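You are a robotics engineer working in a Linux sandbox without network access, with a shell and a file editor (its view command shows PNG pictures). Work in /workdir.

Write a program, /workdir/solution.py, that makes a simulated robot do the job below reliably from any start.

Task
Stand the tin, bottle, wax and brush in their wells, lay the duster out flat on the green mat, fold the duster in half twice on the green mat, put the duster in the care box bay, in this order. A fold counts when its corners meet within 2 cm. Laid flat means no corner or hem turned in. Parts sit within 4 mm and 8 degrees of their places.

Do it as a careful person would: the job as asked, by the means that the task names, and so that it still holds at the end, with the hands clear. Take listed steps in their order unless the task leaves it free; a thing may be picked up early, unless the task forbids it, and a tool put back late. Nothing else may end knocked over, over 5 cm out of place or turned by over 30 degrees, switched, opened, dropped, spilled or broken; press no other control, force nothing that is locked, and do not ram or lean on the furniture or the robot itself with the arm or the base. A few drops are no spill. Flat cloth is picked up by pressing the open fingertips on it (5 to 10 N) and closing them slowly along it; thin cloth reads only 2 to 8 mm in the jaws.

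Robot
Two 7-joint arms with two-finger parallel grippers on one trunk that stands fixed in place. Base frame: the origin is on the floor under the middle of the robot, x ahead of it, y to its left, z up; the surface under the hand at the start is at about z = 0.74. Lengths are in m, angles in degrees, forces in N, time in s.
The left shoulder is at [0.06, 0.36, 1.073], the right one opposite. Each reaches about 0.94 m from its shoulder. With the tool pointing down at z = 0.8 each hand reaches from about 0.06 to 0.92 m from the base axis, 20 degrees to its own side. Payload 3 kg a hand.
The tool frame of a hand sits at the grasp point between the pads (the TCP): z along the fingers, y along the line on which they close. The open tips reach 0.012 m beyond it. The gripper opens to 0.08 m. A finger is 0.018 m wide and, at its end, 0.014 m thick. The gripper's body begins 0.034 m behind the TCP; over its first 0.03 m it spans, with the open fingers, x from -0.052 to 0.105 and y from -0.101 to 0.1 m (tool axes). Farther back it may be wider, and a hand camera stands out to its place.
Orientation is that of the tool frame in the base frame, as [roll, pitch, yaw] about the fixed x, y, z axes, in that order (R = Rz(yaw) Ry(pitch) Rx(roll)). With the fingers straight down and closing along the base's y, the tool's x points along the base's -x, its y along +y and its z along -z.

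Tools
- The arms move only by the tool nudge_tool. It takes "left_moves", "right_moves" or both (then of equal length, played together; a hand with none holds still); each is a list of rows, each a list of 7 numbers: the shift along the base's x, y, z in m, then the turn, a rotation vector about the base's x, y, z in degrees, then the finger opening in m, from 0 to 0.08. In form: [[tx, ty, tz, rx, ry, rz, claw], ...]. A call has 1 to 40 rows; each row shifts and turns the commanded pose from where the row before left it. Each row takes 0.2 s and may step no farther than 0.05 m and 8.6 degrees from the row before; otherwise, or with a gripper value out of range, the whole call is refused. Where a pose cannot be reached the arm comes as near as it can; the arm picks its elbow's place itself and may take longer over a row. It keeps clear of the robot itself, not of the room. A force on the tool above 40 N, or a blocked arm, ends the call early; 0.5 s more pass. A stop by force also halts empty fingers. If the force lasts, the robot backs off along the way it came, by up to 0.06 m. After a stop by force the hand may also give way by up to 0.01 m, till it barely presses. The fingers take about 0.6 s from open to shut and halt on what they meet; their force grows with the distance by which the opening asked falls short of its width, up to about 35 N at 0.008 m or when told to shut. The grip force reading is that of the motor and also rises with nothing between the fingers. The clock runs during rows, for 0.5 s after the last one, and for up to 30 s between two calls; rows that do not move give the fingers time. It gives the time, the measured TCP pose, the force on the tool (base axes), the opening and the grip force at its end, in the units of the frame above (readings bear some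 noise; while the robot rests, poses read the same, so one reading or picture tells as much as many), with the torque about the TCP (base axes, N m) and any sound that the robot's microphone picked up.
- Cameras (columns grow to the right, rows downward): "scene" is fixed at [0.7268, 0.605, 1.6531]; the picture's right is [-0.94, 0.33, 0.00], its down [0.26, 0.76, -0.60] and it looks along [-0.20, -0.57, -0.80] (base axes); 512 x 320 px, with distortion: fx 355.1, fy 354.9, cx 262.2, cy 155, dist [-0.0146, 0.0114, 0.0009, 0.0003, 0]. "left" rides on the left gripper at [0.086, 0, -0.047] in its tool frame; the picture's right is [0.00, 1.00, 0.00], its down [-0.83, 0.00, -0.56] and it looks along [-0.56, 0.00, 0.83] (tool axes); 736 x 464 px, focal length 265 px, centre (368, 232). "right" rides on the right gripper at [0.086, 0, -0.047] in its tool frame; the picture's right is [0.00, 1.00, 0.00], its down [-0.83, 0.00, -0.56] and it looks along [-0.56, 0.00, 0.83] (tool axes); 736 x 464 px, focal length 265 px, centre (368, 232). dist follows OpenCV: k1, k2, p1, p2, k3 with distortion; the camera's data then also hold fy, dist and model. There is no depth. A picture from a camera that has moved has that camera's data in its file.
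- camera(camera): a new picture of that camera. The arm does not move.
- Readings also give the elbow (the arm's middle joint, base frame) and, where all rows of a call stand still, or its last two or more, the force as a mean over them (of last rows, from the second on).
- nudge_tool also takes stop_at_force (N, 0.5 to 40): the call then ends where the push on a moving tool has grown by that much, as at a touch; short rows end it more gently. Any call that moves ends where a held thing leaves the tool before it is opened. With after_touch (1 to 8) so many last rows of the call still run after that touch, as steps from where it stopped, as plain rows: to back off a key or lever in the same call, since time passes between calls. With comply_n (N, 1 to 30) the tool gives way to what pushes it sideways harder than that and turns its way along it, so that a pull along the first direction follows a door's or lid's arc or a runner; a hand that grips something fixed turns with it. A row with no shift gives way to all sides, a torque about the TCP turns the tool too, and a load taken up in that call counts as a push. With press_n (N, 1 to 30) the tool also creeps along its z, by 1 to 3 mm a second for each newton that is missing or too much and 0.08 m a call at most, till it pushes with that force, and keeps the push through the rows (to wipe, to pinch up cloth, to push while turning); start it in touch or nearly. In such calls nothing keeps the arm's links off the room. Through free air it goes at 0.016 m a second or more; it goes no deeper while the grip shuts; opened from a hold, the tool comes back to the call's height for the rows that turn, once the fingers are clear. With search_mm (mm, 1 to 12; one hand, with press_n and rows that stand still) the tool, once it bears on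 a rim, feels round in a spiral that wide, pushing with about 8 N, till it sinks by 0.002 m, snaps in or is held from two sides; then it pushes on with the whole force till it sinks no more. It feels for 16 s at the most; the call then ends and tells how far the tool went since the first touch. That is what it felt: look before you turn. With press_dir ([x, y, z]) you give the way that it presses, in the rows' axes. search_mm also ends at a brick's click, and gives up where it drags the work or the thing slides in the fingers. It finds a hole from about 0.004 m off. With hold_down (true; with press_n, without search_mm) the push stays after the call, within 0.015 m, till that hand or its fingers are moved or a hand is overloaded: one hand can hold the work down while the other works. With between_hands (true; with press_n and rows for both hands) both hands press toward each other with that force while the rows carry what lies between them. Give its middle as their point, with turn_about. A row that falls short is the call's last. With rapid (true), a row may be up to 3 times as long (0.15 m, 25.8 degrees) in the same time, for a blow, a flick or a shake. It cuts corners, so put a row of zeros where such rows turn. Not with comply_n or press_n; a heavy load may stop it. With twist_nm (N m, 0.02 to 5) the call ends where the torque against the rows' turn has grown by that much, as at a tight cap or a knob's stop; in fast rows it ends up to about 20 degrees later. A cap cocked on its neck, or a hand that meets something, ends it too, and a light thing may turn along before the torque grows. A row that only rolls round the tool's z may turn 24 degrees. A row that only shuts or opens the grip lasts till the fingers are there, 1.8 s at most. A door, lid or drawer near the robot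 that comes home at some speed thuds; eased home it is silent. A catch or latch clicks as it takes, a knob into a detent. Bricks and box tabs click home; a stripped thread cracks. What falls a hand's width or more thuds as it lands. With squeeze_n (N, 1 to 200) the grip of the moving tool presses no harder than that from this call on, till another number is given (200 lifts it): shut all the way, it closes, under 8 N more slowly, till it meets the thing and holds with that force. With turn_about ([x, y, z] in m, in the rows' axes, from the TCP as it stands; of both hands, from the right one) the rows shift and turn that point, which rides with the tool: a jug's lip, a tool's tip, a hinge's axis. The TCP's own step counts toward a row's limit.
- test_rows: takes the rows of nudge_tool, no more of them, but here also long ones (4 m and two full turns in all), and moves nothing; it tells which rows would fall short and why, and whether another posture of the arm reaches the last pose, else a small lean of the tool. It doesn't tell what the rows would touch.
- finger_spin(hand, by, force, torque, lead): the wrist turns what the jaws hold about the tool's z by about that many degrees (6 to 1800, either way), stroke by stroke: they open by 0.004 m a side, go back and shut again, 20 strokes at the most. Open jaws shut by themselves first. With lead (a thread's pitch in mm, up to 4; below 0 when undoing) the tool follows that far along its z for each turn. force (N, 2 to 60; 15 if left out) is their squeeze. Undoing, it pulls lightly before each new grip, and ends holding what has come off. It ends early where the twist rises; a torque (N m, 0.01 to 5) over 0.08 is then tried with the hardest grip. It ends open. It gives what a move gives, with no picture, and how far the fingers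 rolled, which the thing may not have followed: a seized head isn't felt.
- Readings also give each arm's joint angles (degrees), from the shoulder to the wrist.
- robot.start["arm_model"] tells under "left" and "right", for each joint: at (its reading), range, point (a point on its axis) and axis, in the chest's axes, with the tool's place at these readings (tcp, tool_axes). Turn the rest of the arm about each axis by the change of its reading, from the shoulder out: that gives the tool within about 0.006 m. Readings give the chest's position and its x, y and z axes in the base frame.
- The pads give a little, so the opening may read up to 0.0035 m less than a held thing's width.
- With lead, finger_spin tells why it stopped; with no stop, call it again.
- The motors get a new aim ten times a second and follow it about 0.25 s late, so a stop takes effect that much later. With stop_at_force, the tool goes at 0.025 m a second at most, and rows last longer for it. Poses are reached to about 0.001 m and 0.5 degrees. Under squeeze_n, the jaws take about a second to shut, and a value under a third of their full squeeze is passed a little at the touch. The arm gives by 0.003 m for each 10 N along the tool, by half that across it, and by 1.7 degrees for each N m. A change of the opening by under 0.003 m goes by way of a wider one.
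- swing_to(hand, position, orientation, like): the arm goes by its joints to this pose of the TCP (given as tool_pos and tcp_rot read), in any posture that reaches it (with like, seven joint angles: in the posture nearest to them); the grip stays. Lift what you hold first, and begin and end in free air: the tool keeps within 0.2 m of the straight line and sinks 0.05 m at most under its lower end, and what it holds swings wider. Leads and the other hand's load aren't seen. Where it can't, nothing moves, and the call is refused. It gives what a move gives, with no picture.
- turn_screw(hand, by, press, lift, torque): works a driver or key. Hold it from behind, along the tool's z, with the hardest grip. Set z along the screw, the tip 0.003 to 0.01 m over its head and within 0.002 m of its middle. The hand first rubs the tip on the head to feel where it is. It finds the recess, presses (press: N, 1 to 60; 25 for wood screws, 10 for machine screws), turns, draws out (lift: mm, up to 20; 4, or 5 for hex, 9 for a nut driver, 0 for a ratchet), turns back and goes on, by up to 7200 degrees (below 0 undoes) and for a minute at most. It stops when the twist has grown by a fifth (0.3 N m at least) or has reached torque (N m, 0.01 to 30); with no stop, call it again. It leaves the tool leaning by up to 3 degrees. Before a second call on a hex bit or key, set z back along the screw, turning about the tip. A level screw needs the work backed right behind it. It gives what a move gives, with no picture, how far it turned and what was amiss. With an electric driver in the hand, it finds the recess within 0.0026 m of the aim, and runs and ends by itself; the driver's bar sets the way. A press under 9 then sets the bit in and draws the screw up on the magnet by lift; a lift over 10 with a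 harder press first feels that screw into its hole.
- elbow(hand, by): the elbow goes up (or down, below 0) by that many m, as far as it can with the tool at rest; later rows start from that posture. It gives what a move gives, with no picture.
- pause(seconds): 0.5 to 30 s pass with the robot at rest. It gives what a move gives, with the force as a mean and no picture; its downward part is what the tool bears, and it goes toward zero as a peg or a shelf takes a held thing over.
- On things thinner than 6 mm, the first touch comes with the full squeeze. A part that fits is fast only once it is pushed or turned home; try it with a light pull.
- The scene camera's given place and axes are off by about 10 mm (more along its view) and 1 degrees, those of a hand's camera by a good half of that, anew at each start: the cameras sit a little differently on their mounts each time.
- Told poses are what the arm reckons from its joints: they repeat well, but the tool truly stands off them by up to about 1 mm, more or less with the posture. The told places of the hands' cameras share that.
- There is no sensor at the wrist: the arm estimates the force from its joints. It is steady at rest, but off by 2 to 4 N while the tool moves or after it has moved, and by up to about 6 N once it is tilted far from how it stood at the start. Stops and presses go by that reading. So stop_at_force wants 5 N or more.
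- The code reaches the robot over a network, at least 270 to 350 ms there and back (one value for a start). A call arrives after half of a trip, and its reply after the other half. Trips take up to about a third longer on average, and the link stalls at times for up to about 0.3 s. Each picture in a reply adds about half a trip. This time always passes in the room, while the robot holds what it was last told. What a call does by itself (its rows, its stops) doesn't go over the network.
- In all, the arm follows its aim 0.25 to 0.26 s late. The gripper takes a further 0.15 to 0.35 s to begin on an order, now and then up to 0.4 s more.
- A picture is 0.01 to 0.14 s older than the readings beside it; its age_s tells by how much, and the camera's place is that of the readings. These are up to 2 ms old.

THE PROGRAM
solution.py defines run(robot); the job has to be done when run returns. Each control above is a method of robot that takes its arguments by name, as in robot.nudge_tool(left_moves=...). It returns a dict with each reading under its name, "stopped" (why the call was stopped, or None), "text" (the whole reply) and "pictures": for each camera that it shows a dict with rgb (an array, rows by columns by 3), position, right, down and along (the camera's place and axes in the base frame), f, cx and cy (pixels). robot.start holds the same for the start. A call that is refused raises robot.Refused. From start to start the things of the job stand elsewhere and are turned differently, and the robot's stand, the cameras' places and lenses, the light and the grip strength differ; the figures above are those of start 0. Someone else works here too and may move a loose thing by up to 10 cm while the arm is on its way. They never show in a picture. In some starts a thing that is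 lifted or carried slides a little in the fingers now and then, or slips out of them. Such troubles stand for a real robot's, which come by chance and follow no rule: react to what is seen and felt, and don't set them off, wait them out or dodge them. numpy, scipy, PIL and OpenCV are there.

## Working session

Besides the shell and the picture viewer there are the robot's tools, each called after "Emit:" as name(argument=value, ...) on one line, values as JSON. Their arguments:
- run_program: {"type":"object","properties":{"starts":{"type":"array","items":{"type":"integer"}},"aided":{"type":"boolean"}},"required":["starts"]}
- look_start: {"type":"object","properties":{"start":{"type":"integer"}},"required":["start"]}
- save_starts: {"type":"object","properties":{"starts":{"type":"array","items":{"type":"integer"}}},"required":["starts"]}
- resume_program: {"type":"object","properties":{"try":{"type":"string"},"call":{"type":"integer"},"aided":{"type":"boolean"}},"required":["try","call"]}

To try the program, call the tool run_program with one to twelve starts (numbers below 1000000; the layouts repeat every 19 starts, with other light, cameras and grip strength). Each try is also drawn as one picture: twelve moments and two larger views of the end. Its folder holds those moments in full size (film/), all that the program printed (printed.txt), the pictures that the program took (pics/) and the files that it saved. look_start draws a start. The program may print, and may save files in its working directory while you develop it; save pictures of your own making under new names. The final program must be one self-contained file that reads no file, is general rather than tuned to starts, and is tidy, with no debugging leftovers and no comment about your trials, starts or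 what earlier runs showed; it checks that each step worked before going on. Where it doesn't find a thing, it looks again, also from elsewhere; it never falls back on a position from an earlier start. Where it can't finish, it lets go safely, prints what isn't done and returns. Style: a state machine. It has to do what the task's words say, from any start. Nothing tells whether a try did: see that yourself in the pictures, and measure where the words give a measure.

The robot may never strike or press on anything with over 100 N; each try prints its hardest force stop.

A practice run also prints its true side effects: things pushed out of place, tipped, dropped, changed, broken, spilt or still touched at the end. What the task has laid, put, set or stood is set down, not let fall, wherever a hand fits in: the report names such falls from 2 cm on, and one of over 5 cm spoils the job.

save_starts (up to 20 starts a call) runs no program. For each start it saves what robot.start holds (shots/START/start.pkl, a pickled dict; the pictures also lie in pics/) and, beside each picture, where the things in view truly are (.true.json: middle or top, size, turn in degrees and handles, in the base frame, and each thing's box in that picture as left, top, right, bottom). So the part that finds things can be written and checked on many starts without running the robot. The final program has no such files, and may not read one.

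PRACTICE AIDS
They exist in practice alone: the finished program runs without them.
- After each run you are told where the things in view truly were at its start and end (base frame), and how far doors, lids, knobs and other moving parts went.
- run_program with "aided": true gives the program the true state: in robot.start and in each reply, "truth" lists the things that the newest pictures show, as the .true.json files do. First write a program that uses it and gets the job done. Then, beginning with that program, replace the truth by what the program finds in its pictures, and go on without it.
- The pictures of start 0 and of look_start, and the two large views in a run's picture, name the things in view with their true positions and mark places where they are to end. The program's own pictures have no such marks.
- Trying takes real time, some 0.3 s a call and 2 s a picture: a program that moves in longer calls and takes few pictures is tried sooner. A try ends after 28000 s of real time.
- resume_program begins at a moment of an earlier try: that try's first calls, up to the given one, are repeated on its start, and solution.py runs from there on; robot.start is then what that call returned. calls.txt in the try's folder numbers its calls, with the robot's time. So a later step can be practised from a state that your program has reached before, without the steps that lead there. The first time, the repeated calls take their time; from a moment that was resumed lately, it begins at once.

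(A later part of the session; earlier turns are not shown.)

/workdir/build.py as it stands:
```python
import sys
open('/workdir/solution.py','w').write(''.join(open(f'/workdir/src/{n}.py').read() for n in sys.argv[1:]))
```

```bash
cd /workdir; wc -l src/*.py solution.py; cat mk.sh; cat variants.txt; cat src/i_job.py
```

```text
    93 src/a_head.py
   158 src/b_arms.py
   241 src/c_view.py
   109 src/d_bench.py
   216 src/d_parts.py
    48 src/devbase.py
   186 src/e_plan.py
    99 src/exp1.py
    20 src/exp2.py
    19 src/exp3.py
    20 src/exp4.py
    26 src/exp5.py
     8 src/exp6.py
   151 src/f_outline.py
   241 src/g_seat.py
   636 src/h_cloth.py
   222 src/i_job.py
   208 src/old9_d_parts.py
   147 src/old9_f_outline.py
   240 src/old9_g_seat.py
   599 src/old9_h_cloth.py
   210 src/old9_i_job.py
   199 src/old_d_parts.py
   192 src/old_e_plan.py
   238 src/old_g_seat.py
   306 src/old_h_cloth1.py
   372 src/old_h_cloth2.py
   401 src/old_h_cloth3.py
   410 src/old_h_cloth4.py
   445 src/old_h_cloth5.py
   454 src/old_h_cloth6.py
   529 src/old_h_cloth7.py
   599 src/old_h_cloth8.py
   177 src/old_i_job8.py
    16 src/x1.py
    18 src/x2.py
    31 src/x3.py
    15 src/x4.py
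  2301 solution.py
 10600 total
#!/bin/bash
cd /workdir; python3 build.py a_head b_arms c_view d_bench d_parts e_plan f_outline devbase g_seat h_cloth ${@:-i_job}; python3 -m pyflakes solution.py 2>/dev/null | grep -v -E 'redefinition|imported' | head; python3 -c "import solution"
{'all':dict(setbacks=14,real=2200,cycles=3)}


# ------------------------------------------------------------------ the job

MOST_SETBACKS, MOST_TRIES, FUSSY_FOLDS = 40, 40, 6
# Besides a step's own setbacks, an odd picture can leave the geometry without an answer.
TROUBLES = (Setback, ValueError, LookupError, StopIteration, cv2.error)


class GiveUp(Exception):
    """A step has been tried as often as makes sense."""


class Job:
    """The state machine: each state does one step, and gives the state that comes next."""

    def __init__(self, robot):
        self.robot, self.arms = robot, Arms(robot)
        self.bench = Bench(robot, self.arms)
        self.cloth = Cloth(self.bench)
        self.spreading, self.folding = Spreading(self.cloth), Folding(self.cloth)
        self.seating = None
        self.folds, self.stowed, self.setbacks = 0, False, 0
        self.tries, self.since = Counter(), Counter()

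    def run(self):
        state = self.survey
        while state:
            if time.time() - self.robot.t0 > V.get('real', 1e9) and state == self.spread_duster: return  # DEV
            try:
                state = state()
            except GiveUp as reason:
                print(f"Giving up: {reason}")
                state = self.give_up
            except (*TROUBLES, self.robot.Refused) as trouble:
                print(f"Setback: {trouble}")
                log('SETBACK', trouble, '' if isinstance(trouble, Setback) else __import__('traceback').format_exc())  # DEV
                self.setbacks += 1
                if self.setbacks >= V.get('setbacks', 99): return  # DEV
                state = self.recover if self.setbacks < MOST_SETBACKS else self.give_up
                if self.setbacks > MOST_SETBACKS + 2:
                    state = self.report

    def survey(self):
        if V.get('exp'): restore(self.bench, V['run']); exec(open('/workdir/src/' + V['exp']).read(), {**globals(), 'job': self, 'A': self.arms, 'C': self.cloth, 'F': self.folding, 'robot': self.robot}); return None  # DEV
        if V.get('run'): restore(self.bench, V['run']); self.folds = V.get('folds', 0); self.bench.seated = set(PARTS); return self.judge_duster  # DEV
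        self.bench.survey(self.setbacks)
        if V.get('skip'): self.bench.seated = set(PARTS); self.bench.parts = {}; return self.judge_duster  # DEV
        return self.choose_part

    def review(self):
        if V.get('skip'): return self.finish if self.stowed else self.judge_duster  # DEV
        self.bench.overview(self.setbacks)
        return self.choose_part

    def choose_part(self):
        for name, part in PARTS.items():
            if name not in self.bench.seated:
                if name not in self.bench.parts:
                    raise Setback(f"the {name} is not in sight")
                self.seating = Seating(self.bench, part)
                return self.pick_part
        if V.get('parts'): return self.finish  # DEV
        return self.finish if self.stowed else self.judge_duster

    def pick_part(self):
        self.count("pick up a part")
        self.seating.pick()
        return self.carry_part

    def carry_part(self):
        self.seating.carry()
        return self.seat_part

    def seat_part(self):
        self.seating.set_down()
        return self.review

    def judge_duster(self):
        """Look at the duster, and go on from how it truly lies."""
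        self.cloth.look()
        outline, folding = self.cloth.outline, self.folding
        if self.folds == 2 and outline.area < 0.4 * SQUARE ** 2:
            return self.check_bay if ground_level(self.bench.box, outline.middle) > TABLE_Z else self.judge_folds
        self.folds = min(self.folds, 1)
        if self.folds == 1 and folding.lies_folded(1, neatly=self.tries["fold once"] <= FUSSY_FOLDS):
            return self.fold_again
        if self.folds and V.get('once'): return None  # DEV
        self.folds = 0
        folding.lies_folded(0); log('skew', outline.skew() * 1000)  # DEV
        return self.judge_flatness if self.spreading.lies_open() else self.spread_duster

    def judge_flatness(self):
        """Tidy the open duster, and lay it anew if it is not flat even then."""
        folding, since = self.folding, self.since
        if self.cloth.outline.gaps().max() >= TURNED_IN:
            return self.turn_out_corner if since["turn out"] < 2 else self.spread_duster
        if self.spreading.slack() and since["stretch"] < 3:
            return self.stretch_duster
        if not folding.lies_folded(0):
            return self.spread_duster
        return self.fold_once if folding.lies_on_mat() else self.slide_duster

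    def judge_folds(self):
        """Tidy the twice folded duster, and begin anew if its corners do not meet even then."""
        folding, since = self.folding, self.since
        if not folding.lies_folded(2):
            return self.unfold_duster
        if not since["draw"] and (self.cloth.outline.rumples > RUMPLED or not folding.lies_on_mat()):
            return self.draw_duster
        if not since["smooth"]:
            return self.smooth_duster
        neatly = not since["stow"] and self.tries["fold again"] <= FUSSY_FOLDS / 2
        return self.stow_duster if folding.lies_folded(2, neatly) else self.unfold_duster

    def count(self, step, anew=False):
        """Note a try of a step; one that lays the duster anew forgets how it was tidied."""
        if step in ('stretch', 'turn out', 'slide', 'unfold', 'smooth', 'draw', 'stow', 'fold once', 'fold again'): log('ACT', {'fold once': 'fold1', 'fold again': 'fold2'}.get(step, step))  # DEV
        if anew:
            self.since.clear()
        self.tries[step] += 1
        self.since[step] += 1
        if self.tries[step] > MOST_TRIES:
            raise GiveUp(f"too many tries to {step}")

    def spread_duster(self):
        if self.tries['spread'] >= V.get('layings', 99): return None  # DEV
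        self.count("spread", anew=True)
        self.spreading.step()
        return self.judge_duster

    def turn_out_corner(self):
        self.count("turn out")
        self.spreading.turn_out()
        return self.judge_duster

    def stretch_duster(self):
        self.count("stretch")
        self.spreading.stretch(0.007 * self.since["stretch"])
        return self.judge_duster

    def slide_duster(self):
        self.count("slide")
        self.spreading.slide()
        return self.judge_duster

    def fold_once(self):
        holds = self.folding.first_holds()
        if holds is None:
            return self.spread_duster
        self.count("fold once")
        self.folding.fold_once(holds)
        self.folds = 1
        return self.judge_duster

    def fold_again(self):
        self.count("fold again", anew=True)
        self.folding.fold_again()
        self.folds = 2
        return self.judge_duster

    def draw_duster(self):
        self.count("draw")
        self.folding.draw_left()
        return self.judge_duster

    def smooth_duster(self):
        self.count("smooth")
        self.folding.smooth()
        return self.review

    def unfold_duster(self):
        self.count("unfold")
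        if self.tries['unfold'] >= V.get('cycles', 99): return None  # DEV
        self.folds = 0
        self.spreading.unfold()
        return self.judge_duster

    def stow_duster(self):
        self.count("stow")
        if V.get('nostow'): return None  # DEV
        return self.check_bay if self.folding.stow() else self.draw_duster

    def check_bay(self):
        self.cloth.look(placed(self.bench.box, BAY_MIDDLE - [0.04, 0, 0]))
        log('in bay', self.folding.lies_in_bay(), (self.cloth.outline.middle - placed(self.bench.box, BAY_MIDDLE)) * 1000)  # DEV
        if not (self.folding.lies_folded(2) and self.folding.lies_in_bay()):
            return self.unfold_duster
        self.stowed = True
        return self.review

    def recover(self):
        """Set down what the hands hold, and lift them clear for a new look."""
        self.free_hands()
        return self.survey if self.bench.mat is None else self.review

    def free_hands(self):
        if self.seating:
            self.seating.put_back()
        self.cloth.put_down()
        low = {h: raised(pose, 0.07) for h, pose in self.arms.aim.items() if pose.p[2] < 0.85}
        if low:
            self.arms.feel(low, step=0.02)

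    def give_up(self):
        self.free_hands()
        return self.finish

    def finish(self):
        self.arms.park(*HANDS)
        return self.report

    def report(self):
        undone = [f"the {name} is not in its well" for name in PARTS if name not in self.bench.seated]
        if not self.stowed:
            undone += [f"the duster has {self.folds} of its 2 folds and is not stowed in the bay"]
        print("Not done: " + "; ".join(undone) if undone else "The job is done.")


def run(robot):
    robot = Spy(robot); V.update(variant() if robot.start['t'] < 1 else pop_variant())  # DEV
    Job(robot).run()
```

```bash
cd /workdir; cat src/h_cloth.py
```

```text
# ------------------------------------------------------------------ holding the duster

# How to pinch: the opening, the TCP's way in from the edge, the layers under the fingers, and the
# widths between which they are all held, unbunched.  A scoop leans so that its outer finger runs on
# the mat, and slides inwards by `anchor` half openings so that its inner one pins the layers.
Bite = namedtuple("Bite", "jaw inset layers least most lean anchor", defaults=(0.08, 0, 0))
Hold = namedtuple("Hold", "pose bite slide", defaults=(np.zeros(3),))
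EMPTY = 0.0008
TIP_BITE = Bite(0.045, 0.022, 2, EMPTY)
HEM_BITE = Bite(0.04, 0.012, 1, EMPTY)
PEEL_BITE = Bite(0.04, 0.034, 2, EMPTY)
MIDDLE_BITE = Bite(0.036, 0.0, 1, 0.0015)
END_SCOOP = Bite(0.04, 0.013, 2, 0.00285, 0.0076, 2.5, 1.2)
CORNER_BITE = Bite(0.07, 0.024, 1, 0.0026)
FINGERTIPS = Bite(0.025, 0.0, 1, 0.0)
HEM_STROKE = Bite(0.0, 0.048, 4, 0.0, lean=-2, anchor=1.0)
CORNER_STROKE = Bite(0.0, 0.076, 1, 0.0, anchor=1.0)
LEAST_SPAN = 0.17
TIGHT, ROOMY = 0.18, 0.215
LAY_Z, STOW_Z = TABLE_Z + 0.03, TABLE_Z + 0.07
RUMPLED, TURNED_IN, SHEARED = 0.0005, 0.011, 0.005
V = {}  # DEV


def edge_hold(p, outward, prefer, bite):
    """The hold whose jaws close across an edge at p, with its yaw nearest to the one given."""
    R = turn(bite.lean * left_of(outward)) @ tool(prefer + wrap(bearing(outward) + 90 - prefer, 180))
    return Hold(Pose(p - bite.inset * outward, R), bite, -bite.anchor / 2 * outward)


def yaw_of(pose):
    return tilt_and_yaw(pose.R)[1]


def on_tiptoe(pose, jaw, z):
    """The pose, raised or lowered until the lowest point of the hand is at this height."""
    return raised(pose, z - placed(pose, hand_points(jaw))[:, 2].min())


def elbow_room(poses):
    """How far apart the middle lines of the two arms are."""
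    return cdist(*map(arm_balls, poses, poses.values())).min() if len(poses) == 2 else np.inf


def splayed(poses):
    """The poses of two hands, their wrists swung apart as far as the arms need."""
    for _ in range(6):
        if elbow_room(poses) > ROOMY:
            break
        axis = left_of(unit(poses["left"].p - poses["right"].p))
        swung = {h: Pose(pose.p, turn(3 * SIDE[h] * axis) @ pose.R) for h, pose in poses.items()}
        poses = {h: swung[h] if within_reach(h, swung[h], 0.005) else poses[h] for h in poses}
    return poses


def abreast(middle, z, heading, span):
    """A way point for both hands side by side, with their jaws closing along the heading."""
    return {h: (at_height(middle + SIDE[h] * span / 2 * compass(heading + 90), z), heading - 90 * SIDE[h])
            for h in HANDS}


class Cloth:
    """Sees the duster, pinches it up, carries it and lets it go."""

    def __init__(self, bench):
        self.bench, self.arms = bench, bench.arms
        self.outline = None
        self.holds = {}
        self.missed = []
        self.last_held = None

    def on_mat(self, x, y, z=TABLE_Z):
        """A point given from the middle of the mat, along its edges as seen from the robot."""
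        return at_height(placed(self.bench.mat, (x, y, 0)), z)

    def leftward(self):
        """How far left of the mat's middle the duster should lie, for the left hand's sake."""
        return np.clip(norm((self.bench.mat.p - shoulder("left"))[:2]) - 0.76, 0, 0.027)

    def laying(self, near, length, low):
        """How far ahead and how high the hands go to lay down this length of hanging cloth.

        Its lower end first trails a good way, so that no corner can turn under.
        """
        first, free = max(0.33 - self.bench.mat.p[0], near - 0.17), TABLE_Z + length + 0.018
        return [(first, free + 0.02), (first, free), *np.linspace((near - 0.01, free - 0.036), (near + length, low), 7)]

    def obstacles(self):
        return Planner(self.bench.box, self.bench.parts, None).obstacles(None)

    def look(self, spot=None):
        """Take the duster's outline from straight above."""
        spot = (self.on_mat(-0.08, 0) if spot is None else spot) + 0.003 * UP
        for aside in (*ASIDE, (0, 0.35, 0), (0, -0.25, 0)):
            hand = "left" if (spot + aside)[1] > max(0.0, self.bench.mat.p[1] + 0.2) else "right"
            view = self.bench.look(hand, eye_pose(spot + aside, 180, 0, 0.42))
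            try:
                self.outline = Outline(view, at_height(spot + aside, spot[2]), 0.42)
            except Setback:
                continue
            log('outline', self.outline.area / SQUARE ** 2, self.outline.whole, [(np.round(c.p[:2], 3).tolist(), round(c.angle), np.round(c.runs, 2).tolist(), round(c.blunt * 1000)) for c in self.outline.corners()]); log_cloth(self.bench.robot)  # DEV
            if self.outline.whole:
                return
            spot = self.outline.middle - [0.09, 0, 0]
        raise Setback("the duster is not wholly in sight")

    def reaching(self, hand, p, yaw):
        """The pose with the least lean at which the hand gets to a point, or None."""
        heading, obstacles = bearing(p - shoulder(hand)), self.obstacles()
        for lean, swerve in itertools.product(sorted(range(-30, 61, 3), key=abs), (0, 15, -15, 30, -30)):
            pose = Pose(p, tool(yaw, lean, heading + swerve))
            if (within_reach(hand, pose, 0.005) and spare_reach(hand, pose) < 0.45
                    and gap_to(obstacles, placed(pose, HAND_BODY)) > 0.008):
                return pose

    def posed(self, way):
        """The way points with a pose wherever they give a hand only a point and a yaw."""
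        way = [{h: goal if isinstance(goal, Pose) else self.reaching(h, *goal) for h, goal in point.items()}
               for point in way]
        if not all(all(point.values()) for point in way):
            raise Setback("the way for the duster is out of reach")
        return [splayed(point) for point in way]

    def touching(self, hold):
        """The pose of a hold when the fingertips are just over the cloth."""
        ground = ground_level(self.bench.box, hold.pose.p)
        return on_tiptoe(hold.pose, hold.bite.jaw, ground + 0.002 + 0.0008 * hold.bite.layers)

    def workable(self, holds, way_on=lambda poses: []):
        """The holds, leaning about their closing lines no more than reach and room ask; or None.

        Two hands must also be able to go on together along way_on(their poses).
        """
        obstacles, choices = self.obstacles(), {h: [] for h in holds}
        for (hand, hold), lean in itertools.product(holds.items(), (0, 9, -9, 18, -18, 27, -27)):
            hold = hold._replace(pose=Pose(hold.pose.p, turn(lean * hold.pose.R[:, 1]) @ hold.pose.R))
            low = self.touching(hold)
            if within_reach(hand, low, 0.005) and gap_to(obstacles, placed(low, hand_points(hold.bite.jaw))) > 0.002:
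                choices[hand].append((lean ** 2, hold, low))
        ranked = []
        for choice in itertools.product(*choices.values()):
            leans, chosen, poses = (dict(zip(holds, column)) for column in zip(*choice))
            if elbow_room(poses) > TIGHT:
                ranked.append((sum(leans.values()) + 8000 * max(0, ROOMY - elbow_room(poses)), chosen, poses))
        for _, chosen, poses in sorted(ranked, key=lambda entry: entry[0])[:3]:
            if len(holds) == 1 or self.arms.can_follow(*self.arms.overhead(**poses), *self.posed(way_on(poses))):
                return chosen

    def misses_at(self, p):
        return sum(norm((p - spot)[:2]) < 0.035 for spot in self.missed)

    def pinch(self, holds):
        """Press open fingertips on the cloth and close them slowly, after a last look at it.

        Fingers that straddle a narrow tip stay just clear of the bare mat instead.
        """
        arms, earlier = self.arms, self.missed
        self.missed = earlier + [hold.pose.p for hold in holds.values()]
        arms.park(*[h for h in HANDS if h not in holds])
        above = {h: Pose(at_height(hold.pose.p, 0.84), hold.pose.R) for h, hold in holds.items()}
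        arms.move(*arms.overhead(**above), *[still(h) for h in holds])
        low, pressing = {}, []
        for hand, hold in holds.items():
            close = Outline(self.bench.picture(hand), hold.pose.p, 0.1)
            shift = self.outline.correction(close, hold.pose.p)
            low[hand] = Pose(self.touching(hold).p + shift, hold.pose.R)
            tips = placed(hold.pose, [(0, s * (hold.bite.jaw / 2 + 0.005), 0) for s in (1, -1)])
            log('shift', hand, shift * 1000, [round(self.outline.depth(p) * 1000) for p in tips], 'lean', round(norm(tilt_and_yaw(hold.pose.R)[0])))  # DEV
            if max(map(self.outline.depth, tips)) > 0.008:
                pressing.append(hand)
        arms.move({**{h: at_height(low[h].p, 0.82) for h in holds},
                   **{h + "_jaw": holds[h].bite.jaw for h in holds}, "rows": 2},
                  {h: raised(low[h], 0.012) for h in holds}, {**low, "step": 0.004}, step=0.02)
        self.holds = holds
        self.close([h for h in holds if h not in pressing], -0.0015)
        self.close(pressing, 0, press_n=8)
        log('pinched', [arms.width(h) * 1000 for h in holds], pressing); log_cloth(self.bench.robot)  # DEV
        if not self.failed_holds():
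            arms.feel({h: raised(arms.aim[h], 0.02) for h in holds}, *[still(h) for h in holds], step=0.01)
        log('lifted', [arms.width(h) * 1000 for h in holds])  # DEV
        missed = [hold.pose.p for hold in self.failed_holds()]
        self.missed = earlier + missed if missed else []
        if missed:
            raise Setback("the fingers did not take up the cloth")

    def failed_holds(self):
        return [hold for h, hold in self.holds.items() if not hold.bite.least < self.arms.width(h) < hold.bite.most]

    def close(self, hands, settle, **options):
        """Shut jaws at an even pace: the rows creep, so that none of them waits for the fingers."""
        arms, holds = self.arms, self.holds
        for _ in range(3 if hands else 0):
            start = {h: raised(arms.aim[h], settle) for h in hands}
            jaw = {h: min(arms.width(h), holds[h].bite.jaw) for h in hands}
            count = max(1, int(min(jaw.values()) / 0.0039))
            stopped = arms.feel({**start, **{h + "_jaw": jaw[h] for h in hands}, "rows": 3}, *[
                {**{h: placed(start[h], (0.0003 * (k % 2), 0, 0)) + k / count * jaw[h] * holds[h].slide for h in hands},
                 **{h + "_jaw": (1 - k / count) * jaw[h] for h in hands}}
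                for k in range(1, count + 1)], {**dict.fromkeys(hands), "rows": 4}, **options)
            if not stopped:
                return
            if "left the tool" not in stopped:
                raise Setback(stopped)
            settle = 0

    def rub(self, holds, way, force):
        """Press fingertips on the duster, and go through the way points that way(their poses) gives."""
        arms, low = self.arms, {h: self.touching(hold) for h, hold in holds.items()}
        arms.park(*[h for h in HANDS if h not in holds])
        arms.move(*arms.overhead(**{h: raised(low[h], 0.06) for h in holds}),
                  {h + "_jaw": hold.bite.jaw for h, hold in holds.items()})
        arms.move({h: raised(low[h], 0.012) for h in holds}, {**low, "step": 0.004}, step=0.02)
        arms.feel({**low, "rows": 6}, *way(low), press_n=force)
        log('rubbed', [arms.reading[h + '_ft_force'] for h in holds], arms.reading['stopped']); log_cloth(self.bench.robot)  # DEV
        arms.move({**{h: raised(arms.aim[h], 0.008) for h in holds}, "step": 0.004},
                  {h: raised(arms.aim[h], 0.08) for h in holds}, step=0.02)

    def stroke(self, hand, hold):
        """Pin the duster with one finger, and open the jaws so that the other strokes it outwards."""
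        self.rub({hand: hold}, lambda low: [
            *[{hand: low[hand].p - jaw * hold.slide, hand + "_jaw": jaw}
              for jaw in np.arange(0.004, hold.bite.inset, 0.004)], still(hand)], 4)

    def carry(self, way, step):
        """Take the cloth through way points, and check that it is still held."""
        arms = self.arms
        arms.move(*self.posed(way), step=step)
        arms.aim.update({h: arms.pose(h) for h in self.holds})
        if min(map(arms.width, self.holds)) < EMPTY:
            raise Setback("the duster has slipped out of the jaws")

    def let_go(self, ahead=None):
        """Open the jaws; with a way ahead, stroke the hem that they held out flat."""
        arms, holds = self.arms, self.holds
        arms.move({**{h + "_jaw": 0.025 for h in holds}, "rows": 4})
        self.holds, self.last_held = {}, [arms.aim[h].p for h in holds] if len(holds) == 2 else None
        if ahead is not None:
            arms.feel(*[{h: self.skimming(h, arms.aim[h].p + s * ahead) for h in holds}
                        for s in np.arange(0, 0.041, 0.0133)], step=0.015)
        arms.move({h: raised(arms.aim[h], 0.08) for h in holds}, step=0.025)

    def skimming(self, hand, p):
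        """The pose in which the hand passes as low over the cloth as it can, or None."""
        for z in TABLE_Z + np.arange(0.018, 0.04, 0.006):
            pose = self.reaching(hand, at_height(p, z), yaw_of(self.arms.aim[hand]))
            if pose and placed(pose, hand_points(0.025))[:, 2].min() > TABLE_Z + 0.003:
                return pose

    def put_down(self):
        """Lay whatever the hands still hold of the duster down, and open them."""
        arms = self.arms
        holding = [h for h in self.holds if arms.width(h) > EMPTY]
        if holding and arms.aim[holding[-1]].p[2] > 0.85:
            hand = holding[-1]
            arms.move({OTHER[hand] + "_jaw": 0.04, "rows": 4})
            self.holds = {hand: self.holds[hand]}
            arms.park(OTHER[hand])
            self.draw_out()
        elif self.holds:
            arms.feel({h: at_height(arms.aim[h].p, min(LAY_Z, arms.aim[h].p[2] + 0.003)) for h in self.holds},
                      step=0.01, stop_at_force=10)
            self.let_go()

    def draw_out(self):
        """Hang the duster from the one hand that holds it, and draw it out across the mat."""
        (hand,) = self.holds
        now, yaw = self.arms.aim[hand], -90 * SIDE[hand]
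        line = np.clip(0.57 - self.bench.mat.p[0], -0.08, 0.0)
        start = self.on_mat(line, 0.2, 1.16)
        end = self.on_mat(line - 0.03, -0.22 if hand == "right" else 0.0, LAY_Z)
        self.carry([{hand: (at_height(now.p, max(0.9, now.p[2])), yaw_of(now))},
                    {hand: (at_height((now.p + start) / 2, 1.17), yaw)}, {hand: (start, yaw)}], 0.045)
        self.carry([{hand: (start + s * (end - start), yaw)} for s in np.linspace(0, 1, 6)[1:]], 0.035)
        self.let_go()


# ------------------------------------------------------------------ laying the duster out

# A way to lift the duster by both hands: its middle will hang `aside` to the left of them, and
# its lower end `depth` below them.
Lift = namedtuple("Lift", "worth holds is_hem aside depth")
HANGING = SQUARE - 0.03
< truncated lines 285-384 >
...lds[hand].pose.R)))

    def tip_hold(self, p, outward, flip=1):
        """The hold whose jaws close across a tip of the duster; deeper where one has failed."""
        inset = TIP_BITE.inset + 0.012 * self.cloth.misses_at(p - TIP_BITE.inset * outward)
        return Hold(Pose(p - inset * outward, tool(bearing(-flip * outward))), TIP_BITE)

    def hem_hold(self, hand, p, outward, bite=HEM_BITE):
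        """The hold whose jaws close across a hem; deeper where one has failed."""
        more = 0.008 * self.cloth.misses_at(p - bite.inset * outward)
        return edge_hold(p, outward, -90 * SIDE[hand], bite._replace(jaw=bite.jaw + more, inset=bite.inset + more))

    def is_last_fold(self, *points):
        """Whether points lie along the line that the duster last hung from, doubled."""
        ends = self.cloth.last_held
        return ends is not None and self.cloth.outline.area < 0.8 * SQUARE ** 2 and (
            cdist(points, np.linspace(*ends, 20)).min(1).max() < 0.07)

    def hem_lifts(self):
        """Lifts by two points of a long stretch of hem that starts at a square corner.

        Where the duster lies in half, only the upper of its two hems is taken.
        """
        outline, best = self.cloth.outline, 0.045
        halved = outline.area < 0.6 * SQUARE ** 2 and outline.area > 0.85 * np.prod(outline.sides()[:2])
        bite = PEEL_BITE if halved else HEM_BITE
        for corner in filter(is_square, outline.corners()):
            for arm, run, side in zip(corner.arms, corner.runs, (1, -1)):
                along = unit(outline.nearest(corner.p + min(run, SQUARE) * arm) - corner.p)
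                outward = -side * left_of(along)
                if run > SQUARE + 0.02 or self.is_last_fold(corner.p, corner.p + run * along):
                    continue
                for first, last in itertools.product({best, 0.016}, min(run, SQUARE) - np.arange(0.016, 0.12, 0.0145)):
                    ends = [corner.p + first * along, outline.nearest(corner.p + last * along)]
                    if last - first > LEAST_SPAN and outline.depth(ends[1] - 0.036 * outward) > 0.003:
                        worth = (0.5 - abs(first - best) - abs(SQUARE - best - last) - 0.04 * outward[0]
                                 - 0.04 * sum(map(self.cloth.misses_at, ends)))
                        ends.sort(key=lambda p: -p[1])
                        lift = Lift(worth, {h: self.hem_hold(h, p, outward, bite) for h, p in zip(HANDS, ends)},
                                    True, np.sign(along[1]) * (SQUARE - first - last) / 2,
                                    SQUARE + 0.002 - bite.inset - bite.jaw / 2)
                        yield lift._replace(worth=worth - 2 * max(0, self.overreach(lift, *self.foot(lift))))

    def tip_lifts(self):
        """Lifts by two tips of the edge, the more like the ends of one hem the better."""
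        outline = self.cloth.outline
        corners = list(filter(is_square, outline.corners()))
        for ends in itertools.combinations(outline.tips(), 2):
            ends = sorted(ends, key=lambda p: -p[1])
            along, span, holds = unit(ends[0] - ends[1]), norm(ends[0] - ends[1]), {}
            if span < LEAST_SPAN + 0.02 or self.is_last_fold(*ends):
                continue
            worth = min(span, 0.25, 0.56 - span)
            for hand, p in zip(HANDS, ends):
                holds[hand] = self.tip_hold(p, unit(unit(outline.jut(p)) + SIDE[hand] * along))
                worth += 2 * norm(outline.jut(p)) - 0.03 * self.cloth.misses_at(p)
                for corner in corners:
                    k = int(np.argmin([SIDE[hand] * arm @ along for arm in corner.arms]))
                    arm = corner.arms[k]
                    if norm(corner.p - p) < 0.015 and outline.area > 0.33 * SQUARE ** 2 and -SIDE[hand] * arm @ along > 0.8:
                        holds[hand] = self.hem_hold(hand, corner.p + 0.016 * arm, (2 * k - 1) * left_of(arm))
                        worth += 0.03
            yield Lift(worth, holds, False, 0.0, HANGING)

    def overreach(self, lift, near, aside):
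        """How far beyond its reach the left hand would end in laying the duster down from here."""
        span = norm(lift.holds["left"].pose.p - lift.holds["right"].pose.p)
        end = self.cloth.on_mat(near + lift.depth + 0.03 * lift.is_hem, aside + span / 2)
        return norm((end - shoulder("left"))[:2]) - 0.85

    def foot(self, lift):
        """Where on the mat the lower end of the hanging duster is to come to rest."""
        near = np.clip(0.46 - self.cloth.bench.mat.p[0], 0.022 - MAT_HALF - 0.03 * (not lift.is_hem), 0.07 - MAT_HALF)
        aside = self.cloth.leftward() - lift.aside
        return np.array([max(near - 1.25 * max(0, self.overreach(lift, near, aside)), -0.035 - MAT_HALF), aside])

    def rise(self, lift, poses):
        """Way points that lift the duster from these poses until it hangs square to the mat."""
        left, right = (poses[h].p for h in HANDS)
        middle, heading, span = (left + right) / 2, bearing(left - right) - 90, norm(left - right) - 0.003
        start, ahead = self.cloth.on_mat(*self.foot(lift) - [0.06, 0]), bearing(self.cloth.bench.mat.R[:, 0])
        return [{h: Pose(p, poses[h].R) for h, (p, _) in abreast(middle, 0.82, heading, span).items()}] + [
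            abreast(middle + s * (start - middle), min(TABLE_Z + HANGING + 0.055, 0.87 + 0.45 * s),
                    heading + s * (ahead - heading), span) for s in (0.35, 0.6, 0.8, 1)]

    def span(self):
        return norm(self.arms.pose("left").p - self.arms.pose("right").p)

    def pull_taut(self, heading):
        """Draw the hands apart until the duster between them pulls."""
        arms, room = self.arms, (0.38 - self.span()) * compass(heading + 90)
        arms.feel({h: arms.aim[h].p + SIDE[h] * room / 2 for h in HANDS}, step=0.002, stop_at_force=6)
        log('taut', self.span(), bool(arms.reading['stopped']), arms.reading['left_ft_force'], arms.reading['right_ft_force'])  # DEV

    def lay_by_two(self, lift):
        """Hang the duster between both hands and lay it down, moving away from the robot."""
        cloth, arms, ahead = self.cloth, self.arms, bearing(self.cloth.bench.mat.R[:, 0])
        cloth.pinch(lift.holds)
        cloth.carry(self.rise(lift, {h: arms.pose(h) for h in HANDS}), 0.04)
        (near, aside), span, depth = self.foot(lift), self.span(), lift.depth
        if not lift.is_hem:
            self.pull_taut(ahead)
            span = min(self.span() - 0.006, 0.335)
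            depth *= min(1, (SQUARE - 0.025) / span)
            aside = min(aside, 0.155 - span / 2)
        log('hanging', span); log_cloth(cloth.bench.robot)  # DEV
        for short in np.arange(0, 0.05, 0.01):
            end = cloth.on_mat(near + depth - short, aside, LAY_Z + short)
            if cloth.reaching("left", *abreast(end, end[2], ahead, span)["left"]):
                break
        log('foot', near, aside, short)  # DEV
        way = (cloth.laying(near - short, depth, LAY_Z + short) if lift.is_hem else
               np.linspace((near - 0.06, TABLE_Z + depth + 0.035), (near + depth - short, LAY_Z + short), 8))
        cloth.carry([abreast(cloth.on_mat(x, aside), z, ahead, span) for x, z in way], 0.03)
        cloth.let_go(compass(ahead) if lift.is_hem else None)


# ------------------------------------------------------------------ folding and stowing the duster

class Folding:
    """Halves the duster from far to near and then from left to right, and takes it to the bay."""

    def __init__(self, cloth):
        self.cloth, self.arms = cloth, cloth.arms

    def lies_folded(self, folds, neatly=False):
        """Whether the outline is that of the duster with so many folds.

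        Corners that miss each other make the near or the right side too long, or leave a gap
        at a corner of the quadrangle; a corner that is turned in shortens a side.
        """
        outline = self.cloth.outline
        wanted = SQUARE / np.array([(1, 1), (1, 2), (2, 2)][folds] * 2)
        excess, fill = outline.sides() - wanted, outline.area / np.prod(wanted[:2])
        whole_corners = outline.gaps().max() < TURNED_IN
        log('sides', folds, excess * 1000, fill, 'corner gaps', [round(-outline.depth(p) * 1000) for p in outline.quadrangle()], 'rumples', round(outline.rumples * 1e6))  # DEV
        if folds == 0:
            return abs(excess).max() < 0.014 and fill > 0.945 and whole_corners
        if neatly and folds == 1:
            return excess.max() < 0.0055 and excess[1::2].min() > -0.006 and excess.min() > -0.014 and whole_corners
        if neatly and (excess[:2].max() > 0.0095 or outline.rumples > RUMPLED):
            return False
        return excess.max() < 0.02 and excess.min() > -0.026 and abs(fill - 1) < 0.14

    def lies_on_mat(self):
        mat = self.cloth.bench.mat
        return abs((self.cloth.outline.points - mat.p) @ mat.R)[:, :2].max() < MAT_HALF

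    def lies_in_bay(self):
        box = self.cloth.bench.box
        x, y, _ = ((self.cloth.outline.points - box.p) @ box.R).T
        return x.min() > 0.002 - BOX_HALF[0] and x.max() < INSERT_X and abs(y).max() < BOX_HALF[1] - 0.002

    def side_points(self, share):
        """Points on the left and the right edge, this share of the way from the near edge."""
        near_left, near_right, far_right, far_left = self.cloth.outline.quadrangle()
        return near_left + share * (far_left - near_left), near_right + share * (far_right - near_right)

    def first_holds(self):
        """Holds near both ends of the line that halves the flat duster, or None."""
        left, right = self.side_points(0.5)
        along = unit(left - right)
        return self.cloth.workable({
            h: edge_hold(p - SIDE[h] * 0.035 * along, left_of(along), -90 * SIDE[h], MIDDLE_BITE)
            for h, p in zip(HANDS, (left, right))})

    def fold_once(self, holds):
        """Lift the duster along its middle, and lay the two halves down together."""
        cloth, mat = self.cloth, self.cloth.bench.mat
        cloth.pinch(holds)
        starts = {h: self.arms.pose(h) for h in HANDS}
        span = norm(starts["left"].p - starts["right"].p) - 0.002
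        length = (SQUARE - holds["left"].bite.jaw) / 2
        near, top = np.clip(0.45 - mat.p[0], 0.025 - MAT_HALF, 0.08 - MAT_HALF), TABLE_Z + length + 0.04
        cloth.carry([{h: (at_height(pose.p, top), yaw_of(pose)) for h, pose in starts.items()}], 0.025)
        log('hanging', [self.arms.width(h) * 1000 for h in starts]); log_cloth(cloth.bench.robot)  # DEV
        cloth.carry([abreast(cloth.on_mat(x, cloth.leftward()), z, bearing(mat.R[:, 0]), span)
                     for x, z in cloth.laying(near, length, TABLE_Z + 0.018)], 0.025)
        log('laid'); log_cloth(cloth.bench.robot)  # DEV
        cloth.let_go()

    def scoop(self, p, outward, bite):
        """The hold that takes up all layers of an edge; it leans more where one has failed."""
        return edge_hold(p, outward, 0, bite._replace(lean=bite.lean + 1.5 * min(2, self.cloth.misses_at(p))))

    def fold_again(self):
        """Scoop up both layers of the left end, and take them over to the right one."""
        cloth, arms, bite = self.cloth, self.arms, END_SCOOP
        left, right = self.side_points(0.35)
        across = unit(right - left)
        cloth.pinch({"right": self.scoop(left, -across, bite)})
        start = placed(arms.pose("right"), (0, 0, 0.012))
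        end = right - (bite.inset + bite.jaw / 2) * across - 0.003 * left_of(across)

        def tips_at(p, height, lean):
            R = tool(bearing(across) + 90, lean, bearing(-across))
            return {"right": Pose(at_height(p, TABLE_Z + height) - 0.012 * R[:, 2], R)}

        cloth.carry([tips_at(start + (s + (1 - np.cos(np.pi * s)) / 2) / 2 * (end - start),
                             0.004 + 0.01 * s + 0.05 * np.sin(np.pi * s), np.interp(s, (0, 0.15, 0.5), (0, 5, 25)))
                     for s in np.linspace(0, 1, 12)[1:]], 0.025)
        log('laid', [arms.width('right') * 1000]); log_cloth(cloth.bench.robot)  # DEV
        cloth.holds, cloth.last_held = {}, None
        arms.move({**tips_at(end + 0.012 * across, 0.014, 25), "right_jaw": 0.02, "rows": 4})
        arms.move(tips_at(end + 0.045 * across, 0.032, 25), tips_at(end + 0.06 * across, 0.09, 0), step=0.015)

    def smooth(self):
        """Stroke the loose hems of the folded duster flat, ever nearer to its corners."""
        for share in (0.33, 0.2, 0.08):
            left, right = self.side_points(share)
            self.cloth.stroke("right", edge_hold(right, unit(right - left), 0, HEM_STROKE))

    def corner_hold(self):
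        """The hold on the closed corner of the twice folded duster, and the way out from it."""
        _, loose, _, closed = self.cloth.outline.quadrangle()
        outward = unit(closed - loose)
        return Hold(Pose(closed - CORNER_BITE.inset * outward, tool(bearing(outward))), CORNER_BITE), outward

    def draw_left(self):
        """Draw the folded duster towards the box by its closed corner: this pulls its layers straight."""
        cloth, (hold, outward) = self.cloth, self.corner_hold()
        holds = cloth.workable({"right": hold}) or cloth.workable({"left": hold})
        if not holds:
            raise Setback("the folded duster is out of reach")
        cloth.pinch(holds)
        (hand,), end = holds, cloth.on_mat(np.clip(0.68 - cloth.bench.mat.p[0], -0.005, 0.03), 0.125, LAY_Z)
        cloth.carry([{hand: (at_height(hold.pose.p + 0.03 * outward, STOW_Z), bearing(outward))},
                     {hand: (at_height(end - 0.06 * compass(45), STOW_Z), 45)}, {hand: (end, 45)}], 0.025)
        cloth.let_go()

    def stow(self):
        """Take the folded duster by its closed corner, and draw it low over the rim into the bay.

        Tells whether there was a hand that could go all the way.
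        """
        cloth, box, (hold, outward) = self.cloth, self.cloth.bench.box, self.corner_hold()
        ahead = box.R @ compass(52)
        end, yaw = placed(box, BAY_MIDDLE + [0.056, 0.045, 0.02]), bearing(box.R[:, 0]) + 32
        for hand in HANDS:
            holds = cloth.workable({hand: hold})
            ends = [cloth.reaching(hand, end + lift * UP, yaw) for lift in np.arange(0, 0.03, 0.005)]
            ends = [pose for pose in ends if pose and placed(pose, HAND_BODY)[:, 2].min() > TABLE_Z + 0.03]
            if holds and ends:
                break
        else:
            return False
        cloth.pinch(holds)
        way = [at_height(p, STOW_Z) for p in (hold.pose.p + 0.03 * outward, end - 0.19 * ahead, end - 0.1 * ahead)]
        way.append(at_height(end - 0.04 * ahead, STOW_Z - 0.01))
        cloth.carry([{hand: (p, yaw)} for p in way] + [{hand: ends[0]}], 0.025)
        log('laid', [self.arms.width(hand) * 1000], hand, bool(ends), tilt_and_yaw(self.arms.aim[hand].R)[0]); log_cloth(cloth.bench.robot)  # DEV
        cloth.let_go()
        return True
```

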